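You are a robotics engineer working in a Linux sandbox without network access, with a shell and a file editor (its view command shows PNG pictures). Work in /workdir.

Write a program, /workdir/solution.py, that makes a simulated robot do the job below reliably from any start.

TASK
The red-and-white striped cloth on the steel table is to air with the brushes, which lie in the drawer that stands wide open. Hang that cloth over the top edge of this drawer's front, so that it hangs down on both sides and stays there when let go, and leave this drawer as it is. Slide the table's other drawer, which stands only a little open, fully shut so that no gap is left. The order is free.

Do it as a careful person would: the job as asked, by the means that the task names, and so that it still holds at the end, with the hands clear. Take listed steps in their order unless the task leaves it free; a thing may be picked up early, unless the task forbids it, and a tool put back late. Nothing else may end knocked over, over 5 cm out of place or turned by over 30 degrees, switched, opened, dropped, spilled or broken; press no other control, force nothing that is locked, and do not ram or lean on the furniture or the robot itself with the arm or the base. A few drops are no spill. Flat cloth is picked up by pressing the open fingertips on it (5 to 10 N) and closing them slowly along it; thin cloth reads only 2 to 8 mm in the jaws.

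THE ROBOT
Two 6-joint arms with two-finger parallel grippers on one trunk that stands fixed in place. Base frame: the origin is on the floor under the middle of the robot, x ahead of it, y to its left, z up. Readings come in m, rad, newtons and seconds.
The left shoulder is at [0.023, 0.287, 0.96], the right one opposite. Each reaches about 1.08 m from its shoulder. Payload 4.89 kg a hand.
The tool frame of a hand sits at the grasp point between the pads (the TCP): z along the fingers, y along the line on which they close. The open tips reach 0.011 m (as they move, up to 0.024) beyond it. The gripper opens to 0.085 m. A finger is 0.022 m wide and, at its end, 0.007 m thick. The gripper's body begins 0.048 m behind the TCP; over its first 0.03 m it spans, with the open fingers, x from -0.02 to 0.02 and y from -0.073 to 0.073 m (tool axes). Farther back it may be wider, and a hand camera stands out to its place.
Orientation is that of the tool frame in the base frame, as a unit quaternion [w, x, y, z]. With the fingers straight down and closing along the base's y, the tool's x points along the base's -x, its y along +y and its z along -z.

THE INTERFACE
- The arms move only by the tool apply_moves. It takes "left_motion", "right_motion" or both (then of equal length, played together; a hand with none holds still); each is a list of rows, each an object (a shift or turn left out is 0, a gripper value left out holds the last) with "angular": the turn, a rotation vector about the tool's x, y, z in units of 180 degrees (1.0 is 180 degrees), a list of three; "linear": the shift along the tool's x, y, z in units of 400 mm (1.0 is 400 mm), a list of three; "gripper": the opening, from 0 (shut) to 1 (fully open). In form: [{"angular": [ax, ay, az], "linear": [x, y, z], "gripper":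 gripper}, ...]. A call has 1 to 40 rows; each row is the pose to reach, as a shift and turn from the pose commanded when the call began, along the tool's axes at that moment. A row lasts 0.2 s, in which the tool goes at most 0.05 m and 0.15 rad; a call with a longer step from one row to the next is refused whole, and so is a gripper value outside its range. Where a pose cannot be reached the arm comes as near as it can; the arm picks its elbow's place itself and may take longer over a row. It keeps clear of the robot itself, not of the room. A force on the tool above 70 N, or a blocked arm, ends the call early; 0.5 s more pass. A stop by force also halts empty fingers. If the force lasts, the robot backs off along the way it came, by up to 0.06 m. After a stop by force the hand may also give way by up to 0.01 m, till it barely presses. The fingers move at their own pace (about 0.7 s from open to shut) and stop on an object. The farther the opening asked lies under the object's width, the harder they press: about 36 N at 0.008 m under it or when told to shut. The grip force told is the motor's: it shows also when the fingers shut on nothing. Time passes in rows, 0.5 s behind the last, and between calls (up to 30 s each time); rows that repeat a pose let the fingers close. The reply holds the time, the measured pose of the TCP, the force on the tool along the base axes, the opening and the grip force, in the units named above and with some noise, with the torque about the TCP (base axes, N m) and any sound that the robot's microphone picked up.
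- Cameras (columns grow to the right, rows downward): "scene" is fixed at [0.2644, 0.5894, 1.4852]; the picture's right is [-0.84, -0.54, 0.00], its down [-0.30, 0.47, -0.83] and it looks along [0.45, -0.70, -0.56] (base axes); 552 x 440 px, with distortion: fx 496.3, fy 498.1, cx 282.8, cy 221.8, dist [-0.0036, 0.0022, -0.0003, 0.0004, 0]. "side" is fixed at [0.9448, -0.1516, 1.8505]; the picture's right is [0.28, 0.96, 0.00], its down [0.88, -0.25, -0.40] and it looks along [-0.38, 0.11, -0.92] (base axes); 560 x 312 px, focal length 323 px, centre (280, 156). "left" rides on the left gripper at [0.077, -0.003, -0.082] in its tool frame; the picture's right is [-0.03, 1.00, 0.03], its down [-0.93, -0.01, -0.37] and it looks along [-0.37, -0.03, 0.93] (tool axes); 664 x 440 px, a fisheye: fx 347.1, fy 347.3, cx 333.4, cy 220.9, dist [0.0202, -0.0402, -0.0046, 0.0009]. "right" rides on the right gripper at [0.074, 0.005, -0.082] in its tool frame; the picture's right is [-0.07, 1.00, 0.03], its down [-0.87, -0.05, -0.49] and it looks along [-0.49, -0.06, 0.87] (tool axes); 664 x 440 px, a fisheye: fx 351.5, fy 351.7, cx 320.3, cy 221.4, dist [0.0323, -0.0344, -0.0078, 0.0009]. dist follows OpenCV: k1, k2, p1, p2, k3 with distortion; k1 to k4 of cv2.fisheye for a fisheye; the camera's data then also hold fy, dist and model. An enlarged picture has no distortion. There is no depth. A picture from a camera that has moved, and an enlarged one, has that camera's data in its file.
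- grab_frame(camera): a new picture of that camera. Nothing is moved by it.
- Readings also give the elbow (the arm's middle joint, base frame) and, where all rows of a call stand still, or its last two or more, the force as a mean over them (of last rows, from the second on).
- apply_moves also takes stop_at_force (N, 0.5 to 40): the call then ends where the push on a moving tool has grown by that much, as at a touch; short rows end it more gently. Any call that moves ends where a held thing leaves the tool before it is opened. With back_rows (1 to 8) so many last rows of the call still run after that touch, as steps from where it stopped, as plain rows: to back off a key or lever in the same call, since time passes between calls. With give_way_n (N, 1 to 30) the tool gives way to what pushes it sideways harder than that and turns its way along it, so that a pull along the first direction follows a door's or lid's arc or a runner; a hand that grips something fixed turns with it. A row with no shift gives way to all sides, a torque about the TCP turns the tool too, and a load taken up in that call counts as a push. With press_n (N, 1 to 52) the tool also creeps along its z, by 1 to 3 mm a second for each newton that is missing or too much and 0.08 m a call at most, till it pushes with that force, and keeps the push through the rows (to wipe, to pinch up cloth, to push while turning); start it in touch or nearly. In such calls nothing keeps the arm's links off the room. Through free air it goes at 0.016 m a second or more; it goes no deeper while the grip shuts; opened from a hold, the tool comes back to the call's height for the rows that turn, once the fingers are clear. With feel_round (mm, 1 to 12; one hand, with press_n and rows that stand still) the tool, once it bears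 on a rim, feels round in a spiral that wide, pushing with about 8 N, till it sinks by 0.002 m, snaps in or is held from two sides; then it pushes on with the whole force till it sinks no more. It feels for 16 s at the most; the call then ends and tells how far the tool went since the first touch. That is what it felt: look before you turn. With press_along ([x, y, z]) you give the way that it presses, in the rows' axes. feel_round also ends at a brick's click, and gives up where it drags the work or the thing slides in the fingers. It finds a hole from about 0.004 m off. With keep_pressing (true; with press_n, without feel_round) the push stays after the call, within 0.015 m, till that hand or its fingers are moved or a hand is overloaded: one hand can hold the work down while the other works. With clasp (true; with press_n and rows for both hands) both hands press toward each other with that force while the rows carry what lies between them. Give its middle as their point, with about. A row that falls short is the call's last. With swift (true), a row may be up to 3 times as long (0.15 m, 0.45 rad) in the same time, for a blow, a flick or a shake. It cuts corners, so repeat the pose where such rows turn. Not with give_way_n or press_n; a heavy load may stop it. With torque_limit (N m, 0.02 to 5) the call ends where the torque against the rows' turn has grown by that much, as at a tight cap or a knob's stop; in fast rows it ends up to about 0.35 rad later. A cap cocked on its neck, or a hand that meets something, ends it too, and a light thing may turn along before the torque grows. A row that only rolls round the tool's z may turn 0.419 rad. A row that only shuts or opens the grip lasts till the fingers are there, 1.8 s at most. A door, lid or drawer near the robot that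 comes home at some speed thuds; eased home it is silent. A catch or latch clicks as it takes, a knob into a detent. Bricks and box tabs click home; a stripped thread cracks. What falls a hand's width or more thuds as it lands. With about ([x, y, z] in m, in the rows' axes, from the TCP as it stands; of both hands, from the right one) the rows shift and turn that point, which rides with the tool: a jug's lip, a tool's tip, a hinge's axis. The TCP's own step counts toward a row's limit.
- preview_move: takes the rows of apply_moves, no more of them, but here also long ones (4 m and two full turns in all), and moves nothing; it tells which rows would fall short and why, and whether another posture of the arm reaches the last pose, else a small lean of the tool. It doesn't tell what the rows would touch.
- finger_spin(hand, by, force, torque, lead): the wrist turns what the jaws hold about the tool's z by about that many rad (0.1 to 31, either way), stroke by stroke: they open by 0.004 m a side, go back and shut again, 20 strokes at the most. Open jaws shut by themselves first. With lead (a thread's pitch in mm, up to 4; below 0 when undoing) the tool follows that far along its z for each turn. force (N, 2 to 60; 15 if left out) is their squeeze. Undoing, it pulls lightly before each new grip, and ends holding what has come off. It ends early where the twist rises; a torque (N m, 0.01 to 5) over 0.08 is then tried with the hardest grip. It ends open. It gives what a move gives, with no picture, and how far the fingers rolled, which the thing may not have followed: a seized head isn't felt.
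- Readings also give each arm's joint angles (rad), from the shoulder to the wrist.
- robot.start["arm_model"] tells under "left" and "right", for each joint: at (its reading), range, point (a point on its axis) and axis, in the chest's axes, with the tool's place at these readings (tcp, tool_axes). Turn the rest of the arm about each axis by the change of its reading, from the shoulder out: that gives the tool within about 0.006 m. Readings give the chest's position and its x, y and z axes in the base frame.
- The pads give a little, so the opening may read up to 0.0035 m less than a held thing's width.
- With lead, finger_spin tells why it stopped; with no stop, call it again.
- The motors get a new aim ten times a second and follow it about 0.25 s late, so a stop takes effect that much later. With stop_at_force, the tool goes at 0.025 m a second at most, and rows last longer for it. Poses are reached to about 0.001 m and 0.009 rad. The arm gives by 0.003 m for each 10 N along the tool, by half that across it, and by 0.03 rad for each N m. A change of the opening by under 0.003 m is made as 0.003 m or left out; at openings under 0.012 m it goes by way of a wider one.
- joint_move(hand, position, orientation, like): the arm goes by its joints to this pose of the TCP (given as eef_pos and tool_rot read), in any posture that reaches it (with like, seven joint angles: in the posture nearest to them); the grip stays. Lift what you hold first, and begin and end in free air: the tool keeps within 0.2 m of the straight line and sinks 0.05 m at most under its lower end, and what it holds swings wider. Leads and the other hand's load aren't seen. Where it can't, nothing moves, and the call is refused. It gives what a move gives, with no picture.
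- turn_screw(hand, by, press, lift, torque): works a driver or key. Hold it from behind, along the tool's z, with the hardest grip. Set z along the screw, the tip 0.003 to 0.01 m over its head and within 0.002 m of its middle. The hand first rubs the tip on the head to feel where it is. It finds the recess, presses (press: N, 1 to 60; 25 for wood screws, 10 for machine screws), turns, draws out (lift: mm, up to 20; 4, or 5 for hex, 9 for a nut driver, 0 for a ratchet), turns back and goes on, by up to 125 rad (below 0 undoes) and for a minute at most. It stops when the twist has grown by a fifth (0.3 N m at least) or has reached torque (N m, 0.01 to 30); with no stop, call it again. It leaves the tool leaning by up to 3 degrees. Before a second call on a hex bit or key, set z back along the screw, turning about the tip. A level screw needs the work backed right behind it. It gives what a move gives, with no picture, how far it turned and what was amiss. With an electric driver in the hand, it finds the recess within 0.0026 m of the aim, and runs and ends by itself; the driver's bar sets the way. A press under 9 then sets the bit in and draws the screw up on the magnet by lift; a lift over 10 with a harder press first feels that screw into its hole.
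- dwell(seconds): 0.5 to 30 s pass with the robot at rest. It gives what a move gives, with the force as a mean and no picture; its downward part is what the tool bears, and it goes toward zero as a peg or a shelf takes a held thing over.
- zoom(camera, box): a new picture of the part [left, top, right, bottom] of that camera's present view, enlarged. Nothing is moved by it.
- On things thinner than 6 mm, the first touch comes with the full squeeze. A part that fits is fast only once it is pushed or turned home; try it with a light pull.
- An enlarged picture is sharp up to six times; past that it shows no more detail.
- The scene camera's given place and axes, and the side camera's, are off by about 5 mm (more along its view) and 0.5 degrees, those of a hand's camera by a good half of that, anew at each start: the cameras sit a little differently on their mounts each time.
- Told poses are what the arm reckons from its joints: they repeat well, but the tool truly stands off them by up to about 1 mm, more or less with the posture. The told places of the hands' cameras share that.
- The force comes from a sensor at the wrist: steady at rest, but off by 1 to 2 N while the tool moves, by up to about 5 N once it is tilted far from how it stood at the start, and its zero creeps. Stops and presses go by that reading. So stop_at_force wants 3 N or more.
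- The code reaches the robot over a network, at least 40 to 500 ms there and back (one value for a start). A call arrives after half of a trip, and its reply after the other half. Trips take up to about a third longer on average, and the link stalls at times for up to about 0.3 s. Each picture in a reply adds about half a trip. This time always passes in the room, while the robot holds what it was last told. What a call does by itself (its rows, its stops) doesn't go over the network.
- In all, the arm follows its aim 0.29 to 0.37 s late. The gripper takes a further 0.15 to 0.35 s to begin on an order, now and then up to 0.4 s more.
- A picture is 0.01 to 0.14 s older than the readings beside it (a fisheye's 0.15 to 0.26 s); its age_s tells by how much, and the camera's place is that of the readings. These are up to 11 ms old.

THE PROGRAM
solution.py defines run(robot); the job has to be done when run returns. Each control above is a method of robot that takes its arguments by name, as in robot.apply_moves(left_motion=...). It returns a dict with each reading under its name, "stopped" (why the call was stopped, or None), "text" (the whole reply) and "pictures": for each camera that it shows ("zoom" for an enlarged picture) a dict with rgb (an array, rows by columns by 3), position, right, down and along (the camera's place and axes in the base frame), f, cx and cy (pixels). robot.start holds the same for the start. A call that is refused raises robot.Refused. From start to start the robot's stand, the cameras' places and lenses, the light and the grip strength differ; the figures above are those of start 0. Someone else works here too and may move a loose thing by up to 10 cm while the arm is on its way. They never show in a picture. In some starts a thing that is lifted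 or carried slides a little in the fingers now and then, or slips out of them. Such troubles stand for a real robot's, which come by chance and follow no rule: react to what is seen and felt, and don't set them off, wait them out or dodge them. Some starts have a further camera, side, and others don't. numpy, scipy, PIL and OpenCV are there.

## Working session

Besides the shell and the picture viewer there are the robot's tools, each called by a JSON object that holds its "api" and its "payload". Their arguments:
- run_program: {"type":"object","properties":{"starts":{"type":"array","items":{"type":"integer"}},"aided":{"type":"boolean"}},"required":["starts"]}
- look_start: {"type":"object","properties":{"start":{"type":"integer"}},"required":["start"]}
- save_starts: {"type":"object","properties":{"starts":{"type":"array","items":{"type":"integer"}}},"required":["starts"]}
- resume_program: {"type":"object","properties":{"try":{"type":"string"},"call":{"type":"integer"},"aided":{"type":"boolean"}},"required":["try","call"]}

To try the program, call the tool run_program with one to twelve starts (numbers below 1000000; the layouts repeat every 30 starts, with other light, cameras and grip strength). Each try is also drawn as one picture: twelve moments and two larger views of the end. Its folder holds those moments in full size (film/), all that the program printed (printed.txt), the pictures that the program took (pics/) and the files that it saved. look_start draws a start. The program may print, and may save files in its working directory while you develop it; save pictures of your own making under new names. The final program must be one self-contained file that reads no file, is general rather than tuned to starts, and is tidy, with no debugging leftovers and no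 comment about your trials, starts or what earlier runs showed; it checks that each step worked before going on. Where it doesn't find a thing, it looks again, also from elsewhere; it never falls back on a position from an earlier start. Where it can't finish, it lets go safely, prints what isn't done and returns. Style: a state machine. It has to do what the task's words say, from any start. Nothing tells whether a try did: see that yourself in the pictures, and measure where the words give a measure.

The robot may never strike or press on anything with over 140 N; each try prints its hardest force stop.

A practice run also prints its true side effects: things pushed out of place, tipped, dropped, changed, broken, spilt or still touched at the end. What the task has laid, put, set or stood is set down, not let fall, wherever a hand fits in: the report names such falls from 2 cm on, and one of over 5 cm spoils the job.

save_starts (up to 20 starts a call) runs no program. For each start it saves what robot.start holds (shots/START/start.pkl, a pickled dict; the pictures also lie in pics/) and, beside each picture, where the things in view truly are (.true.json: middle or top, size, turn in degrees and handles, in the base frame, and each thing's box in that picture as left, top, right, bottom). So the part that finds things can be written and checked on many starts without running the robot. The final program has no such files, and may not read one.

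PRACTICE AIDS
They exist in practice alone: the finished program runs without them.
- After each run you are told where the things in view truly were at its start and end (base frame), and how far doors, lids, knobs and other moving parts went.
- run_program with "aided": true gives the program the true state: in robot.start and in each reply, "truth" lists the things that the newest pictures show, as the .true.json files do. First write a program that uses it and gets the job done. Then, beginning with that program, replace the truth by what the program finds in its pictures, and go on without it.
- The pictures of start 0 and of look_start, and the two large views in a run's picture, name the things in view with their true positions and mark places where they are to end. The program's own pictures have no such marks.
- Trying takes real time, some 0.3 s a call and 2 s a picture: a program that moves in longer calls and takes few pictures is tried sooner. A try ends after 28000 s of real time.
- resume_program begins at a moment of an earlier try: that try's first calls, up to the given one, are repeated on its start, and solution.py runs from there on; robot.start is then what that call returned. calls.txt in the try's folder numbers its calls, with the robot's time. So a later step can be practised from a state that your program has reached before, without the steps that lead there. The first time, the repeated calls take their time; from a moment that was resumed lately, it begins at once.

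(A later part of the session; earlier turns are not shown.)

View /workdir/pics/m.png

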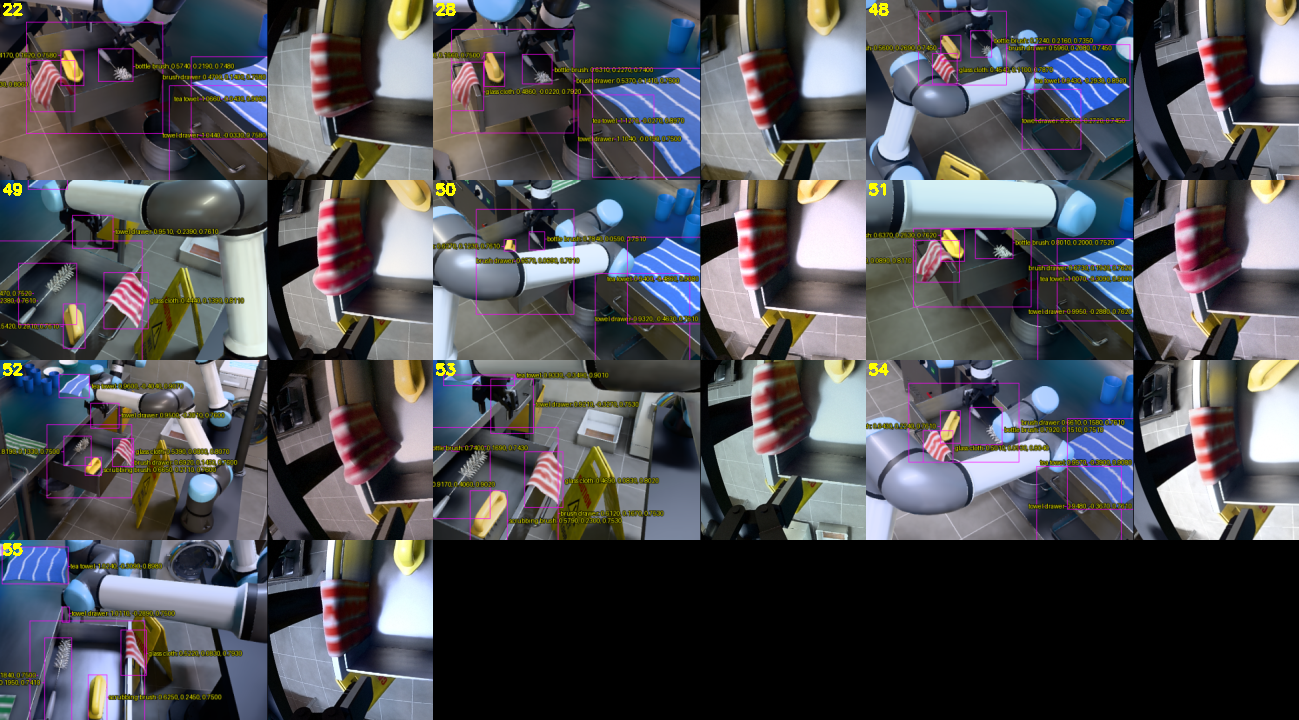

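{"api": "run_program", "payload": {"starts": [1,3,4,5,6,7,9,10], "aided": true}}

```text
start 1: the program ran to its end; ended at 218 s after 116 calls; force stops 0; side effects: none; picture: runs/018_start1/film.png
truly, at the start (base frame, m): towel drawer middle [0.912, -0.273, 0.75], slid to 0.1 (shut 0.0, open 0.336); glass cloth middle [0.968, 0.237, 0.898], its own corners [[0.835, 0.302, 0.898], [0.836, 0.295, 0.899], [1.096, 0.294, 0.899], [1.097, 0.296, 0.898]], 56% lying open; scrubbing brush middle [0.593, 0.277, 0.75], turned -90.0 degrees; brush drawer middle [0.639, 0.206, 0.75], slid to 0.33 (shut 0.0, open 0.336); bottle brush middle [0.76, 0.216, 0.74], turned -88.0 degrees; glass cloth middle [0.958, 0.467, 0.898], its own corners [[0.817, 0.512, 0.898], [0.819, 0.507, 0.899], [1.076, 0.541, 0.899], [1.077, 0.544, 0.898]], 56% lying open
truly, at the end (base frame, m): towel drawer middle [1.011, -0.264, 0.75], slid to 0.0 (shut 0.0, open 0.336); glass cloth middle [0.485, 0.147, 0.807], its own corners [[0.454, 0.21, 0.732], [0.437, 0.204, 0.732], [0.526, 0.193, 0.787], [0.524, 0.145, 0.753]], 22% lying open; brush drawer middle [0.639, 0.206, 0.75], slid to 0.33 (shut 0.0, open 0.336); bottle brush middle [0.76, 0.216, 0.74], turned -88.0 degrees; scrubbing brush middle [0.593, 0.277, 0.75], turned -90.0 degrees; tea towel middle [1.024, -0.285, 0.897], its own corners [[0.84, -0.145, 0.898], [0.883, -0.447, 0.898], [1.189, -0.415, 0.898], [1.147, -0.113, 0.898]], 100% lying open
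truly, parts that move: towel drawer slides from 0 (shut) to 336 (open) mm: 100 at the start, -0 to 100 on the way, 0 at the end; brush drawer slides from 0 (shut) to 336 (open) mm: 330 at the start, 330 to 330 on the way, 330 at the end
done
.. FAP op4.2 lift <drop lift 0.22> FAP op5.7 lift L0.176 drape i16 drape i9 drape i11 lay_back FAP op4.2 lift L0.192 drape i43 release check_hang o75 i51 withdraw

start 3: the program ran to its end; ended at 92 s after 36 calls; force stops 0; side effects: none; picture: runs/018_start3/film.png
truly, at the start (base frame, m): towel drawer middle [0.778, -0.395, 0.749], slid to 0.1 (shut 0.0, open 0.336); glass cloth middle [0.923, 0.097, 0.898], its own corners [[0.802, 0.184, 0.897], [0.802, 0.178, 0.899], [1.058, 0.13, 0.899], [1.06, 0.133, 0.897]], 56% lying open; brush drawer middle [0.593, 0.123, 0.749], slid to 0.33 (shut 0.0, open 0.336); scrubbing brush middle [0.572, 0.198, 0.749], turned -53.0 degrees
truly, at the end (base frame, m): towel drawer middle [0.878, -0.404, 0.749], slid to -0.0 (shut 0.0, open 0.336); glass cloth middle [0.689, 0.151, 0.73], its own corners [[0.668, 0.174, 0.708], [0.654, 0.214, 0.708], [0.735, 0.223, 0.73], [0.741, 0.222, 0.731]], 24% lying open; brush drawer middle [0.593, 0.123, 0.749], slid to 0.33 (shut 0.0, open 0.336); scrubbing brush middle [0.572, 0.198, 0.749], turned -53.0 degrees; bottle brush middle [0.716, 0.109, 0.74], turned -90.0 degrees
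truly, parts that move: towel drawer slides from 0 (shut) to 336 (open) mm: 100 at the start, -0 to 100 on the way, -0 at the end; brush drawer slides from 0 (shut) to 336 (open) mm: 330 at the start, 330 to 330 on the way, 330 at the end
stopped: the cloth lies where the hand cannot pinch it
not done: the cloth is not hung
.. FAP op6.9 lift <drop lift 0.40> find_cloth approach withdraw

start 4: the program ran to its end; ended at 286 s after 135 calls; force stops 0; side effects: none; picture: runs/018_start4/film.png
truly, at the start (base frame, m): towel drawer middle [0.872, -0.232, 0.752], slid to 0.1 (shut 0.0, open 0.336); glass cloth middle [0.936, 0.276, 0.901], its own corners [[0.803, 0.343, 0.9], [0.804, 0.337, 0.902], [1.064, 0.331, 0.902], [1.066, 0.334, 0.9]], 56% lying open; brush drawer middle [0.607, 0.25, 0.752], slid to 0.33 (shut 0.0, open 0.336); scrubbing brush middle [0.584, 0.308, 0.752], turned -120.0 degrees; bottle brush middle [0.734, 0.259, 0.743], turned -86.0 degrees
truly, at the end (base frame, m): towel drawer middle [0.972, -0.225, 0.752], slid to 0.0 (shut 0.0, open 0.336); glass cloth middle [0.464, 0.212, 0.809], its own corners [[0.485, 0.276, 0.723], [0.482, 0.29, 0.785], [0.434, 0.191, 0.789], [0.402, 0.266, 0.787]], 23% lying open; brush drawer middle [0.607, 0.25, 0.752], slid to 0.33 (shut 0.0, open 0.336); scrubbing brush middle [0.584, 0.308, 0.752], turned -120.0 degrees; bottle brush middle [0.734, 0.259, 0.743], turned -86.0 degrees; tea towel middle [0.985, -0.246, 0.9], its own corners [[0.803, -0.103, 0.9], [0.841, -0.406, 0.9], [1.148, -0.379, 0.9], [1.109, -0.076, 0.9]], 100% lying open
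truly, parts that move: towel drawer slides from 0 (shut) to 336 (open) mm: 100 at the start, -0 to 100 on the way, 0 at the end; brush drawer slides from 0 (shut) to 336 (open) mm: 330 at the start, 330 to 330 on the way, 330 at the end
done
.. FAP op6.5 lift <drop lift 0.60> FAP op6.8 lift L0.170 lay_back FAP op4.3 lift L0.168 lay_back FAP [SLIP] op51.2 FAP op7.7 lift L0.162 lay_back FAP op5.3 lift L0.172 drape i91 release check_hang o51 i132 withdraw

start 5: the program ran to its end; ended at 270 s after 186 calls; force stops 0; side effects: none; picture: runs/018_start5/film.png
truly, at the start (base frame, m): towel drawer middle [0.834, -0.442, 0.752], slid to 0.1 (shut 0.0, open 0.336); glass cloth middle [0.979, 0.05, 0.9], its own corners [[0.859, 0.137, 0.9], [0.859, 0.131, 0.901], [1.114, 0.084, 0.901], [1.116, 0.086, 0.9]], 56% lying open; brush drawer middle [0.657, 0.076, 0.752], slid to 0.322 (shut 0.0, open 0.336); scrubbing brush middle [0.631, 0.142, 0.752], turned -95.0 degrees
truly, at the end (base frame, m): towel drawer middle [0.934, -0.45, 0.752], slid to 0.0 (shut 0.0, open 0.336); glass cloth middle [0.503, 0.04, 0.812], its own corners [[0.549, 0.009, 0.726], [0.545, -0.018, 0.772], [0.405, 0.016, 0.748], [0.484, -0.02, 0.792]], 26% lying open; brush drawer middle [0.657, 0.076, 0.752], slid to 0.322 (shut 0.0, open 0.336); scrubbing brush middle [0.631, 0.142, 0.752], turned -95.0 degrees; bottle brush middle [0.785, 0.065, 0.742], turned -95.0 degrees; tea towel middle [0.943, -0.473, 0.899], its own corners [[0.786, -0.303, 0.9], [0.775, -0.608, 0.9], [1.082, -0.63, 0.9], [1.093, -0.325, 0.9]], 100% lying open
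truly, parts that move: towel drawer slides from 0 (shut) to 336 (open) mm: 100 at the start, -0 to 100 on the way, 0 at the end; brush drawer slides from 0 (shut) to 336 (open) mm: 322 at the start, 322 to 322 on the way, 322 at the end
done
.. FAP op5.2 lift <drop lift 0.95> FAP op12.5 lift L0.144 lay_back find_cloth approach draw_near op70.8 FAP op4.3 lift L0.136 lay_back find_cloth approach draw_near op70.8 FAP op4.3 lift L0.204 drape i59 release check_hang o85 i63 withdraw

start 6: the program ran to its end; ended at 225 s after 89 calls; force stops 0; side effects: none; picture: runs/018_start6/film.png
truly, at the start (base frame, m): towel drawer middle [0.865, -0.351, 0.751], slid to 0.1 (shut 0.0, open 0.336); glass cloth middle [0.97, 0.151, 0.9], its own corners [[0.843, 0.228, 0.899], [0.844, 0.222, 0.901], [1.102, 0.195, 0.901], [1.104, 0.198, 0.899]], 56% lying open; brush drawer middle [0.639, 0.151, 0.751], slid to 0.33 (shut 0.0, open 0.336); scrubbing brush middle [0.613, 0.219, 0.751], turned -39.0 degrees; tea towel middle [0.976, -0.373, 0.899], its own corners [[0.806, -0.217, 0.899], [0.82, -0.522, 0.899], [1.127, -0.519, 0.899], [1.114, -0.214, 0.899]], 100% lying open; bottle brush middle [0.758, 0.152, 0.742], turned -95.0 degrees
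truly, at the end (base frame, m): towel drawer middle [0.965, -0.352, 0.751], slid to -0.0 (shut 0.0, open 0.336); glass cloth middle [0.511, 0.059, 0.796], its own corners [[0.458, 0.031, 0.745], [0.515, 0.172, 0.795], [0.533, 0.023, 0.71], [0.512, -0.039, 0.746]], 25% lying open; brush drawer middle [0.639, 0.151, 0.751], slid to 0.33 (shut 0.0, open 0.336); scrubbing brush middle [0.613, 0.219, 0.751], turned -39.0 degrees; bottle brush middle [0.758, 0.152, 0.742], turned -95.0 degrees; tea towel middle [0.976, -0.373, 0.899], its own corners [[0.806, -0.217, 0.899], [0.82, -0.522, 0.899], [1.127, -0.519, 0.899], [1.114, -0.214, 0.899]], 100% lying open
truly, parts that move: towel drawer slides from 0 (shut) to 336 (open) mm: 100 at the start, -0 to 100 on the way, -0 at the end; brush drawer slides from 0 (shut) to 336 (open) mm: 330 at the start, 330 to 330 on the way, 330 at the end
done
.. FAP op6.9 lift L0.230 drape <drop drape 0.40> release check_hang o0 i84 FAP op7.5 lift L0.122 lay_back FAP op4.8 lift L0.210 drape i80 release check_hang o62 i89 withdraw

start 7: the program ran to its end; ended at 83 s after 38 calls; force stops 0; side effects: none; picture: runs/018_start7/film.png
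truly, at the start (base frame, m): towel drawer middle [0.893, -0.231, 0.747], slid to 0.1 (shut 0.0, open 0.336); glass cloth middle [0.961, 0.277, 0.896], its own corners [[0.829, 0.344, 0.895], [0.829, 0.338, 0.897], [1.089, 0.331, 0.897], [1.091, 0.334, 0.895]], 56% lying open; scrubbing brush middle [0.599, 0.301, 0.747], turned -112.0 degrees; brush drawer middle [0.631, 0.253, 0.747], slid to 0.33 (shut 0.0, open 0.336); bottle brush middle [0.753, 0.257, 0.737], turned -96.0 degrees
truly, at the end (base frame, m): towel drawer middle [0.993, -0.225, 0.747], slid to 0.0 (shut 0.0, open 0.336); glass cloth middle [0.513, 0.175, 0.786], its own corners [[0.447, 0.224, 0.789], [0.446, 0.222, 0.789], [0.561, 0.248, 0.708], [0.531, 0.244, 0.706]], 21% lying open; brush drawer middle [0.631, 0.253, 0.747], slid to 0.33 (shut 0.0, open 0.336); scrubbing brush middle [0.599, 0.301, 0.747], turned -112.0 degrees; bottle brush middle [0.753, 0.257, 0.737], turned -96.0 degrees
truly, parts that move: towel drawer slides from 0 (shut) to 336 (open) mm: 100 at the start, -0 to 100 on the way, 0 at the end; brush drawer slides from 0 (shut) to 336 (open) mm: 330 at the start, 330 to 330 on the way, 330 at the end
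done
.. FAP op3.8 lift L0.214 drape <drop drape 0.62> release check_hang o65 i85 withdraw

start 9: the program ran to its end; ended at 142 s after 71 calls; force stops 0; side effects: none; picture: runs/018_start9/film.png
truly, at the start (base frame, m): towel drawer middle [0.815, -0.388, 0.743], slid to 0.1 (shut 0.0, open 0.336); glass cloth middle [0.958, 0.104, 0.892], its own corners [[0.838, 0.191, 0.891], [0.837, 0.185, 0.893], [1.093, 0.138, 0.893], [1.095, 0.141, 0.891]], 56% lying open; brush drawer middle [0.628, 0.13, 0.743], slid to 0.33 (shut 0.0, open 0.336); scrubbing brush middle [0.596, 0.2, 0.743], turned -129.0 degrees
truly, at the end (base frame, m): towel drawer middle [0.915, -0.397, 0.743], slid to -0.0 (shut 0.0, open 0.336); glass cloth middle [0.477, 0.01, 0.784], its own corners [[0.505, 0.092, 0.758], [0.501, 0.07, 0.733], [0.452, 0.055, 0.715], [0.451, 0.05, 0.704]], 16% lying open; brush drawer middle [0.628, 0.13, 0.743], slid to 0.33 (shut 0.0, open 0.336); bottle brush middle [0.756, 0.119, 0.733], turned -95.0 degrees; scrubbing brush middle [0.596, 0.2, 0.743], turned -129.0 degrees; tea towel middle [0.924, -0.419, 0.891], its own corners [[0.766, -0.25, 0.891], [0.757, -0.555, 0.891], [1.064, -0.576, 0.891], [1.074, -0.271, 0.891]], 100% lying open
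truly, parts that move: towel drawer slides from 0 (shut) to 336 (open) mm: 100 at the start, -0 to 100 on the way, -0 at the end; brush drawer slides from 0 (shut) to 336 (open) mm: 330 at the start, 330 to 330 on the way, 330 at the end
done
.. FAP op6.0 lift L0.220 lay_back FAP op7.5 lift L0.188 drape i67 release check_hang o84 i80 withdraw

start 10: the program ran to its end; ended at 134 s after 66 calls; force stops 0; side effects: none; picture: runs/018_start10/film.png
truly, at the start (base frame, m): towel drawer middle [0.868, -0.37, 0.761], slid to 0.1 (shut 0.0, open 0.336); glass cloth middle [0.969, 0.133, 0.909], its own corners [[0.841, 0.209, 0.909], [0.841, 0.203, 0.91], [1.1, 0.178, 0.91], [1.102, 0.181, 0.909]], 56% lying open; scrubbing brush middle [0.596, 0.193, 0.761], turned -82.0 degrees; brush drawer middle [0.638, 0.13, 0.761], slid to 0.33 (shut 0.0, open 0.336); tea towel middle [0.979, -0.391, 0.909], its own corners [[0.808, -0.236, 0.909], [0.825, -0.541, 0.909], [1.133, -0.536, 0.909], [1.116, -0.231, 0.909]], 100% lying open
truly, at the end (base frame, m): towel drawer middle [0.968, -0.37, 0.761], slid to -0.0 (shut 0.0, open 0.336); glass cloth middle [0.49, 0.042, 0.803], its own corners [[0.433, 0.106, 0.763], [0.43, 0.104, 0.769], [0.516, 0.096, 0.731], [0.514, 0.099, 0.73]], 18% lying open; brush drawer middle [0.638, 0.13, 0.761], slid to 0.33 (shut 0.0, open 0.336); scrubbing brush middle [0.596, 0.193, 0.761], turned -82.0 degrees; bottle brush middle [0.763, 0.134, 0.751], turned -99.0 degrees; tea towel middle [0.979, -0.391, 0.909], its own corners [[0.808, -0.236, 0.909], [0.825, -0.541, 0.909], [1.133, -0.536, 0.909], [1.116, -0.231, 0.909]], 100% lying open
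truly, parts that move: towel drawer slides from 0 (shut) to 336 (open) mm: 100 at the start, -0 to 100 on the way, -0 at the end; brush drawer slides from 0 (shut) to 336 (open) mm: 330 at the start, 330 to 330 on the way, 330 at the end
done
.. find_cloth approach <push> op85.7 find_cloth approach draw_near op70.4 FAP op6.5 lift L0.228 drape i97 release check_hang o74 i112 withdraw
```

```bash
cd /workdir && wc -l dev/main.py && cat dev/main.py | sed -n 1,420p
```

```text
679 dev/main.py
"""Hang the red-and-white cloth over the front of the wide-open drawer and shut the other drawer.

Everything is planned in the table frame. Its origin is on the table's front top edge, above the
middle of the wide-open drawer; u points into the table, v to the left and z up.
"""
from collections import Counter, namedtuple
from itertools import product

import cv2
import numpy as np
from scipy import ndimage
from scipy.spatial import cKDTree
from scipy.spatial.distance import cdist
from scipy.spatial.transform import Rotation

# Shape of the table and of a shut drawer (m).
APRON_Z = -0.045
FRONT_OUTER_U, FRONT_INNER_U = 0.020, 0.038
FRONT_TOP_Z, FRONT_FOOT_Z, FRONT_WIDTH = -0.053, -0.204, 0.42
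HANDLE_U, HANDLE_Z, HANDLE_WIDTH = -0.017, -0.112, 0.16
WALL_V, WALL_TOP_Z, BOTTOM_Z = 0.195, -0.071, -0.188
OTHER_DRAWER_V = -0.5

# The gripper (m) and the limit of one call.
FULL_OPENING, PINCH_OPENING, SHUT_TIP = 0.085, 0.070, 0.024
MAX_ROWS = 40
# Room that fingers, knuckles, camera and wrist need: tool x from and to, tool y to either side,
# and the height above the fingertips at which each begins.
HAND_ROOM = ((-0.03, 0.03, 0.065, 0.005), (-0.03, 0.03, 0.078, 0.05),
             (-0.05, 0.11, 0.05, 0.075), (-0.068, 0.068, 0.068, 0.09))

# A plan is a picture redrawn as if its camera looked straight down: rows along u, columns along v.
PLAN_FOCAL, PLAN_MIDDLE = 250.0, 500

ALONG_U = -np.pi / 2  # heading at which the fingers close along u
HEADINGS = np.radians(np.arange(-180, 91, 15))  # those that the wrist can take
FINGERS_DOWN = np.diag([-1.0, 1.0, -1.0])

TableFit = namedtuple("TableFit", "score origin yaw wide ajar")


class GiveUp(Exception):
    """The present part of the job cannot be finished."""


def turn_z(angle):
    return Rotation.from_rotvec([0, 0, angle]).as_matrix()


def blur(image, rows, columns=None):
    return cv2.GaussianBlur(image, (0, 0), sigmaX=columns or rows, sigmaY=rows)


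def disc(size):
    return cv2.getStructuringElement(cv2.MORPH_ELLIPSE, (size | 1, size | 1))


# ---------------------------------------------------------------- cameras

def white_balanced(rgb):
    """The picture with the colour cast taken out that its light, nearly grey parts show."""
    rgb = np.asarray(rgb, np.float32)
    pixels = rgb[::3, ::3].reshape(-1, 3) + 1
    grey = pixels[(pixels.max(1) < 1.45 * pixels.min(1)) & (pixels.max(1) < 250)]
    if len(grey) < 100:
        return rgb
    light = grey[grey[:, 0] >= np.percentile(grey[:, 0], 75)]
    return rgb / np.median(light / light[:, 1:2], axis=0)


class View:
    """A picture with its camera, placed in the frame that origin and yaw describe."""

    def __init__(self, picture, origin=(0, 0, 0), yaw=0.0):
        self.picture = picture
        self.position = (np.asarray(picture["position"]) - origin) @ turn_z(yaw)
        self.axes = np.array([picture[k] for k in ("right", "down", "along")]) @ turn_z(yaw)

    def project(self, points):
        """Pixel columns and rows of points; far outside the picture for those out of view."""
        camera = self.picture
        x, y, z = np.moveaxis((points - self.position) @ self.axes.T, -1, 0)
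        radius = np.hypot(x, y) + 1e-12
        angle = np.arctan2(radius, z)
        if camera.get("model") == "fisheye":
            seen = angle < 1.1
            gain = angle * np.polyval([*camera["dist"][::-1], 1], angle ** 2) / radius
            a, b = x * gain, y * gain
        else:
            seen = angle < 0.9
            a, b = x / np.where(seen, z, 1), y / np.where(seen, z, 1)
            k1, k2, p1, p2, k3 = camera.get("dist", np.zeros(5))
            r2 = a * a + b * b
            gain = np.polyval([k3, k2, k1, 1], r2) + 2 * (p1 * b + p2 * a)
            a, b = a * gain + p2 * r2, b * gain + p1 * r2
        pixels = a * camera["f"] + camera["cx"], b * camera.get("fy", camera["f"]) + camera["cy"]
        return [np.where(seen, p, -1e4).astype(np.float32) for p in pixels]

    def sample(self, points):
        """Colours at a grid of points, and which of the points are in the picture."""
        rgb = white_balanced(self.picture["rgb"])
        image = np.dstack([rgb, np.ones_like(rgb[..., 0])])
        image = cv2.remap(image, *self.project(points), cv2.INTER_LINEAR)
        return image[..., :3], image[..., 3] > 0.999

    def plan(self):
        slopes = np.arange(-PLAN_MIDDLE, PLAN_MIDDLE + 1) / PLAN_FOCAL
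        return self.sample(self.position + grid(slopes, slopes, -1.0))

    def place(self, rows, columns, z):
        """Points at height z that lie behind these pixels of the plan."""
        scale = (self.position[2] - z) / PLAN_FOCAL
        u = self.position[0] + (rows - PLAN_MIDDLE) * scale
        v = self.position[1] + (columns - PLAN_MIDDLE) * scale
        return np.stack(np.broadcast_arrays(u, v, z), -1)

    def plan_pixels(self, points):
        offsets = points - self.position
        return (PLAN_MIDDLE - PLAN_FOCAL * offsets[:, :2] / offsets[:, 2:]).T

    def level(self, plan, corner, step, shape):
        """A plan resampled on a level grid that begins at the point corner."""
        scale = PLAN_FOCAL / (self.position[2] - corner[2])
        row, column = (corner[:2] - self.position[:2]) * scale + PLAN_MIDDLE
        warp = np.array([[scale * step, 0, column], [0, scale * step, row]])
        return cv2.warpAffine(plan, warp, shape[::-1], flags=cv2.INTER_LINEAR | cv2.WARP_INVERSE_MAP)


def grid(u, v, z):
    """Points of a plane: two of the coordinates are ranges, the third is a number."""
    return np.squeeze(np.stack(np.meshgrid(u, v, z, indexing="ij"), -1))


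# ---------------------------------------------------------------- finding the table

def shade_plan(view):
    rgb, seen = view.plan()
    return np.log(rgb.mean(2) + 20), cv2.erode(seen.astype(np.float32), disc(21))


def main_direction(pictures):
    """Direction, within a quarter turn, along which most level edges run."""
    votes = np.zeros(900)
    for picture in pictures:
        shade, seen = shade_plan(View(picture))
        du, dv = np.gradient(blur(shade, 1.5))
        cos2, sin2, energy = (blur(x, 5) for x in (du * du - dv * dv, 2 * du * dv, du * du + dv * dv))
        straightness = seen * (np.hypot(cos2, sin2) / (energy + 2e-5)) ** 8
        tenths = np.round(np.degrees(np.arctan2(sin2, cos2)) * 5).astype(int) % 900
        votes += np.bincount(tenths.ravel(), straightness.ravel(), 900)
    return np.radians(np.argmax(ndimage.gaussian_filter1d(votes, 7, mode="wrap")) / 10)


def edge_volumes(pictures, yaw, low, high, step):
    """For each cell of a box, how clearly the pictures show an edge along v, and one along u."""
    shape = tuple(int(n) for n in np.ceil((high - low) / step))
    volumes = np.zeros((shape[2], *shape[:2], 2), np.float32)
    for picture in pictures:
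        view = View(picture, yaw=yaw)
        shade, seen = shade_plan(view)
        width = max(1.0, 0.6 * step * PLAN_FOCAL / max(view.position[2] - (low[2] + high[2]) / 2, 0.3))
        ridges = []
        for image in (shade, shade.T):
            edge = np.abs(np.gradient(blur(image, 0.7, 5), axis=0))
            edge /= edge + 0.03
            ridges.append(blur(edge, width) - blur(edge, 15 + width, width))
        plan = np.dstack([ridges[0] * seen, ridges[1].T * seen]) / len(pictures)
        for i, layer in enumerate(volumes):
            corner = low + [0, 0, i * step]
            if corner[2] < view.position[2] - 0.08:
                layer += view.level(plan, corner, step, shape[:2])
    return np.ascontiguousarray(volumes.transpose(3, 1, 2, 0))


def fit_table(pictures, yaw, low, high, step):
    """Best match of the edges of the table and its two drawers within a box that is turned by yaw."""
    low, high = np.asarray(low), np.asarray(high)
    along_v, along_u = edge_volumes(pictures, yaw, low, high, step)

    def cells(length):
        return int(round(length / step))

    def at(volume, *offset):
        shifts = [(cells(x), size) for x, size in zip(offset, volume.shape)]
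        moved = np.zeros_like(volume)
        moved[tuple(slice(max(-k, 0), n - max(k, 0)) for k, n in shifts)] = \
            volume[tuple(slice(max(k, 0), n - max(-k, 0)) for k, n in shifts)]
        return moved

    def line(volume, length, axis):
        return ndimage.uniform_filter1d(volume, cells(length), axis, mode="constant")

    def pulled_out(volume, least, most):
        return at(ndimage.maximum_filter1d(volume, cells(most - least), 0), -(least + most) / 2, 0, 0)

    def pull(volume, cell, least, most):
        steps = np.arange(cells(least), cells(most) + 1)
        return step * steps[np.argmax(volume[np.maximum(cell[0] - steps, 0), cell[1], cell[2]])]

    broad, bar, wall = line(along_v, FRONT_WIDTH, 1), line(along_v, HANDLE_WIDTH, 1), line(along_u, 0.2, 0)
    front = (at(broad, FRONT_OUTER_U, 0, FRONT_TOP_Z) + at(broad, FRONT_INNER_U, 0, FRONT_TOP_Z)
             + (at(broad, FRONT_OUTER_U, 0, FRONT_FOOT_Z) + at(bar, HANDLE_U, 0, HANDLE_Z)) / 2)
    wide = front + at(wall, 0.14, WALL_V, WALL_TOP_Z) + at(wall, 0.14, -WALL_V, WALL_TOP_Z)
    ajar = at(front, 0, OTHER_DRAWER_V, 0)
    rim = at(broad, 0.003, 0, -0.002) + at(broad, 0.001, 0, APRON_Z)
    wide_range, ajar_range = (0.19, 0.36), (0.0, 0.18)
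    score = rim + at(rim, 0, OTHER_DRAWER_V, 0) + pulled_out(wide, *wide_range) + pulled_out(ajar, *ajar_range)
    best = np.unravel_index(np.argmax(score), score.shape)
    return TableFit(float(score[best]), turn_z(yaw) @ (low + step * np.array(best)), yaw,
                    pull(wide, best, *wide_range), pull(ajar, best, *ajar_range))


def search_table(pictures):
    """Rough fit anywhere in front of the robot."""
    direction = main_direction(pictures)
    fits = [fit_table(pictures, yaw, (0.1, -1.0, 0.5), (1.15, 1.0, 1.06), 0.006)
            for yaw in (direction, direction - np.pi / 2) if abs(yaw) < 1.25]
    return max(fits, key=lambda fit: fit.score)


def refine_table(pictures, rough):
    yaw = main_direction(pictures)
    yaw -= np.pi / 2 * round((yaw - rough.yaw) / (np.pi / 2))
    origin = rough.origin @ turn_z(yaw)
    return fit_table(pictures, yaw, origin - [0.45, 0.8, 0.27], origin + [0.08, 0.3, 0.06], 0.002)


def yellowness(rgb):
    red, green, blue = np.moveaxis(blur(rgb, 1), -1, 0)
    lead = np.minimum(red, green) - blue
    return np.where(lead > red - green, lead / (green + 20), 0)


def find_brushes(view, wide):
    """Points on top of the brushes: the tall one is yellow, the low one has narrow light parts."""
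    points = grid(np.arange(FRONT_INNER_U - wide, 0.0, 0.002), np.arange(-WALL_V, WALL_V, 0.002), -0.15)
    rgb, seen = view.sample(points)
    yellow = (yellowness(rgb) > 0.15) & (rgb[..., 1] > 110)
    light = ndimage.white_tophat(np.log(blur(rgb[..., 1], 1) + 20), 19) > 0.3
    seen[:12] = seen[:, :14] = seen[:, -14:] = False  # the walls mirror the brushes
    tall = ndimage.grey_closing(yellow & seen, 15)
    stem = ndimage.binary_closing(light & seen & ~tall, np.ones((1, 51)))
    points[..., 2] = np.where(tall, -0.10, -0.14)
    return points[tall | stem | light & seen]


# ---------------------------------------------------------------- finding the cloth

def cloth_mask(rgb, stripe_gap):
    """The reddest patch of stripes with the white between them; stripe_gap is in pixels."""
    red, green, blue = np.moveaxis(blur(rgb, 1), -1, 0)
    redness = (red - green) / (red + 50)
    stripes = (redness > 0.2) & (green - blue < 0.35 * (red - green)) & (red > blue)
    print_on_yellow = ndimage.maximum_filter(yellowness(rgb), 13) > 0.35
    stripes = cv2.morphologyEx((stripes & ~print_on_yellow).astype(np.uint8), cv2.MORPH_OPEN, disc(3))
    patches, count = ndimage.label(cv2.morphologyEx(stripes, cv2.MORPH_CLOSE, disc(stripe_gap)))
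    if not count:
        return patches > 0
    strength = np.bincount(patches.ravel(), (stripes * (redness - 0.18) * red).ravel())
    return ndimage.binary_fill_holes(patches == np.argmax(strength))


def cloth_points(views):
    """Points on the cloth that the first view shows, each at the height at which all views agree."""
    plans = [view.plan()[0] for view in views]
    mask = cloth_mask(plans[0], 21)
    if not mask.any():
        return np.zeros((0, 3))
    redness = [blur((p[..., 0] - p[..., 1]) / (p[..., 0] + p[..., 1] + 40), 1) for p in plans]
    box = ndimage.find_objects(cv2.dilate(mask.astype(np.uint8), disc(25)))[0]
    weight = cv2.dilate(mask[box].astype(np.float32), disc(5))
    heights = np.arange(-0.30, 0.10, 0.003)
    costs = []
    for z in heights:
        corner = views[0].place(box[0].start, box[1].start, z)
        step = (views[0].position[2] - z) / PLAN_FOCAL
        cost = sum(np.minimum(np.abs(view.level(plan, corner, step, weight.shape) - redness[0][box]), 0.2)
                   for view, plan in zip(views[1:], redness[1:]))
        costs.append(blur(cost * weight, 4) + 0.5 * blur(cost * weight, 12))
    z = heights[ndimage.median_filter(np.argmin(costs, 0), 7)][mask[box]]
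    return views[0].place(*np.nonzero(mask), z)[z > heights[3]]


def thin_out(points, cell):
    """The first point of each cell, in their order."""
    return points[np.sort(np.unique(np.round(points[:, :3] / cell), axis=0, return_index=True)[1])]


def hem_pinches(cloth):
    """If the cloth lies flat on the table: the pinch along it, across the middle of its near short hem."""
    top = np.median(cloth[:, 2])
    flat = cloth[np.abs(cloth[:, 2] - top) < 0.015, :2]
    corners = cv2.boxPoints(cv2.minAreaRect(flat.astype(np.float32))).astype(float)
    short, long = sorted((corners[1] - corners[0], corners[2] - corners[1]), key=np.linalg.norm)
    filled = len(thin_out(flat, 0.005)) * 0.005 ** 2 > 0.7 * np.linalg.norm(short) * np.linalg.norm(long)
    if abs(top) > 0.025 or len(flat) < 0.85 * len(cloth) or not filled:
        return []
    inward = long / np.linalg.norm(long) * (1 if long[0] > 0 else -1)
    depth = flat @ inward - np.percentile(flat @ inward, 1.5)
    hem = depth < 0.03
    spot = flat[hem].mean(0) + inward * (0.02 - depth[hem].mean())
    return [pose(*spot, 0, ALONG_U + np.arctan2(inward[1], inward[0]))] if spot[0] > 0.035 else []


def outlying_pinches(cloth, wide, brushes):
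    """Pinches on a cloth that lies anyhow, with room for the hand; first those that let it hang longest."""
    cloth = thin_out(cloth, 0.008)
    on_table = (cloth[:, 0] > 0.012) & (cloth[:, 2] > -0.03)
    in_drawer = ((cloth[:, 0] > FRONT_INNER_U - wide) & (cloth[:, 0] < 0)
                 & (np.abs(cloth[:, 1]) < WALL_V) & (cloth[:, 2] < BOTTOM_Z + 0.07))
    spots = np.column_stack([cloth[:, :2], np.where(on_table, 0, BOTTOM_Z)])[on_table | in_drawer]
    if not len(spots):
        return []
    across, along = np.arange(-0.3, 0.3, 0.01), np.arange(FRONT_INNER_U - wide, 0, 0.01)
    obstacles = np.vstack([thin_out(brushes, 0.008), grid(0, across, 0), grid(along[0], across, FRONT_TOP_Z),
                           grid(along, WALL_V, WALL_TOP_Z), grid(along, -WALL_V, WALL_TOP_Z)])
    cover = cKDTree(cloth[:, :2])
    merit = np.zeros((len(spots), len(HEADINGS)))
    for i, heading in enumerate(HEADINGS):
        axes = tool_axes(pose(0, 0, 0, heading))
        x, y, depth = np.moveaxis((obstacles - spots[:, None]) @ axes, -1, 0)
        blocked = np.any([(back < x) & (x < ahead) & (np.abs(y) < side) & (-depth > height)
                          for back, ahead, side, height in HAND_ROOM], axis=(0, 2))
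        swept = grid([-0.01, 0.01], np.linspace(-0.03, 0.03, 7), 0).reshape(-1, 3) @ axes.T
        on_cloth = np.mean(cover.query((spots[:, None] + swept)[..., :2])[0] < 0.006, axis=1)
        overhangs = (spots[:, 2] == 0) & (spots[:, 0] < 0.012 + swept[:, 0].max())
        merit[:, i] = np.where(blocked | overhangs | (on_cloth < 0.7), -1, 0.05 * on_cloth)
    length = np.percentile(cdist(spots, cloth), 95, axis=1)
    clearance = np.minimum(cdist(spots, obstacles).min(1), 0.1)
    worth = merit.max(1) + length + clearance
    best = np.argsort(-worth)[:np.sum(worth > 0)]
    pinches = np.column_stack([spots, HEADINGS[merit.argmax(1)]])[best]
    return [pose(*pinch) for pinch in thin_out(pinches, 0.025)]


def flap_drop(above, beside, edge, side):
    """How far the flap on one side of the edge (-1 outside, +1 inside) hangs below it.

    Its hem is where the flap's outermost sight lines from above the edge and from that side meet.
    """
    lines = []
    for view in (above, beside):
        rows = np.nonzero(cloth_mask(view.plan()[0], 21))[0]
        if len(rows) < 1500:
            return 0.0
        slope = (np.percentile(rows, 50 + 49 * side) - PLAN_MIDDLE) / PLAN_FOCAL
        eye = view.position - edge
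        lines.append([1, slope, eye[0] + slope * eye[2]])
    u, z = np.linalg.lstsq(np.array(lines)[:, :2], np.array(lines)[:, 2], rcond=None)[0]
    return -z if u * side > 0 and z > -0.3 else 0.0


# ---------------------------------------------------------------- hands

def pose(u, v, z, heading=0.0, lean_u=0.0, lean_v=0.0):
    """Fingers down, turned about z by heading, then tilted so that they point toward +u and +v."""
    return np.array([u, v, z, heading, lean_u, lean_v], float)


def tool_axes(target):
    return Rotation.from_rotvec([target[5], -target[4], 0]).as_matrix() @ turn_z(target[3]) @ FINGERS_DOWN


class Hand:
    """One arm with its gripper and camera, driven in the table frame."""

    def __init__(self, robot, name):
        self.robot, self.name, self.reply = robot, name, robot.start
        self.origin, self.yaw = np.zeros(3), 0.0

    def reading(self, key):
        return self.reply[f"{self.name}_{key}"]

    @property
    def pose(self):
        axes = turn_z(-self.yaw) @ Rotation.from_quat(np.roll(self.reading("tool_rot"), -1)).as_matrix()
        lean = axes[:2, 2] / np.sinc(np.arccos(np.clip(-axes[2, 2], -1, 1)) / np.pi)
        upright = FINGERS_DOWN @ tool_axes(pose(0, 0, 0, 0, *lean)).T @ axes
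        position = (self.reading("eef_pos") - self.origin) @ turn_z(self.yaw)
        heading = np.arctan2(-upright[0, 1], upright[1, 1])
        return pose(*position, np.unwrap([HEADINGS.mean(), heading])[1], *lean)

    def rows(self, targets, step=0.04):
        start = last = self.pose
        axes = tool_axes(start)
        rows = []
        for target in targets:
            change = target - last
            count = int(max(np.linalg.norm(change[:3]) / step, np.linalg.norm(change[3:]) / 0.13)) + 1
            for between in np.linspace(last, target, count + 1)[1:]:
                turn = Rotation.from_matrix(axes.T @ tool_axes(between)).as_rotvec()
                rows.append({"linear": ((between - start)[:3] @ axes / 0.4).tolist(),
                             "angular": (turn / np.pi).tolist()})
            last = target
        return rows

    def play(self, rows, **options):
        self.reply = self.robot.apply_moves(**{f"{self.name}_motion": rows}, **options)

    def move(self, *targets, step=0.04, opening=None, **options):
        """Go through the targets by step metres a row; tells whether the hand arrived."""
        rows = self.rows(targets, step)
        if len(rows) >= MAX_ROWS:
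            if len(targets) == 1:
                targets = (self.pose + targets[0]) / 2, targets[0]
            half = len(targets) // 2
            return all(self.move(*part, step=step, opening=opening, **options)
                       for part in (targets[:half], targets[half:]))
        if opening is not None:
            rows[0]["gripper"] = opening / FULL_OPENING
        self.play(rows + rows[-1:], **options)
        return not self.reply["stopped"] and np.linalg.norm((self.pose - targets[-1])[:3]) < 0.015

    def touch(self, target, step, force):
        """Go toward the target till something pushes back; tells whether it did."""
        self.move(target, step=step, stop_at_force=force)
        return bool(self.reply["stopped"])

    def reaches(self, *targets):
        rows = self.rows(targets, step=0.1)
```

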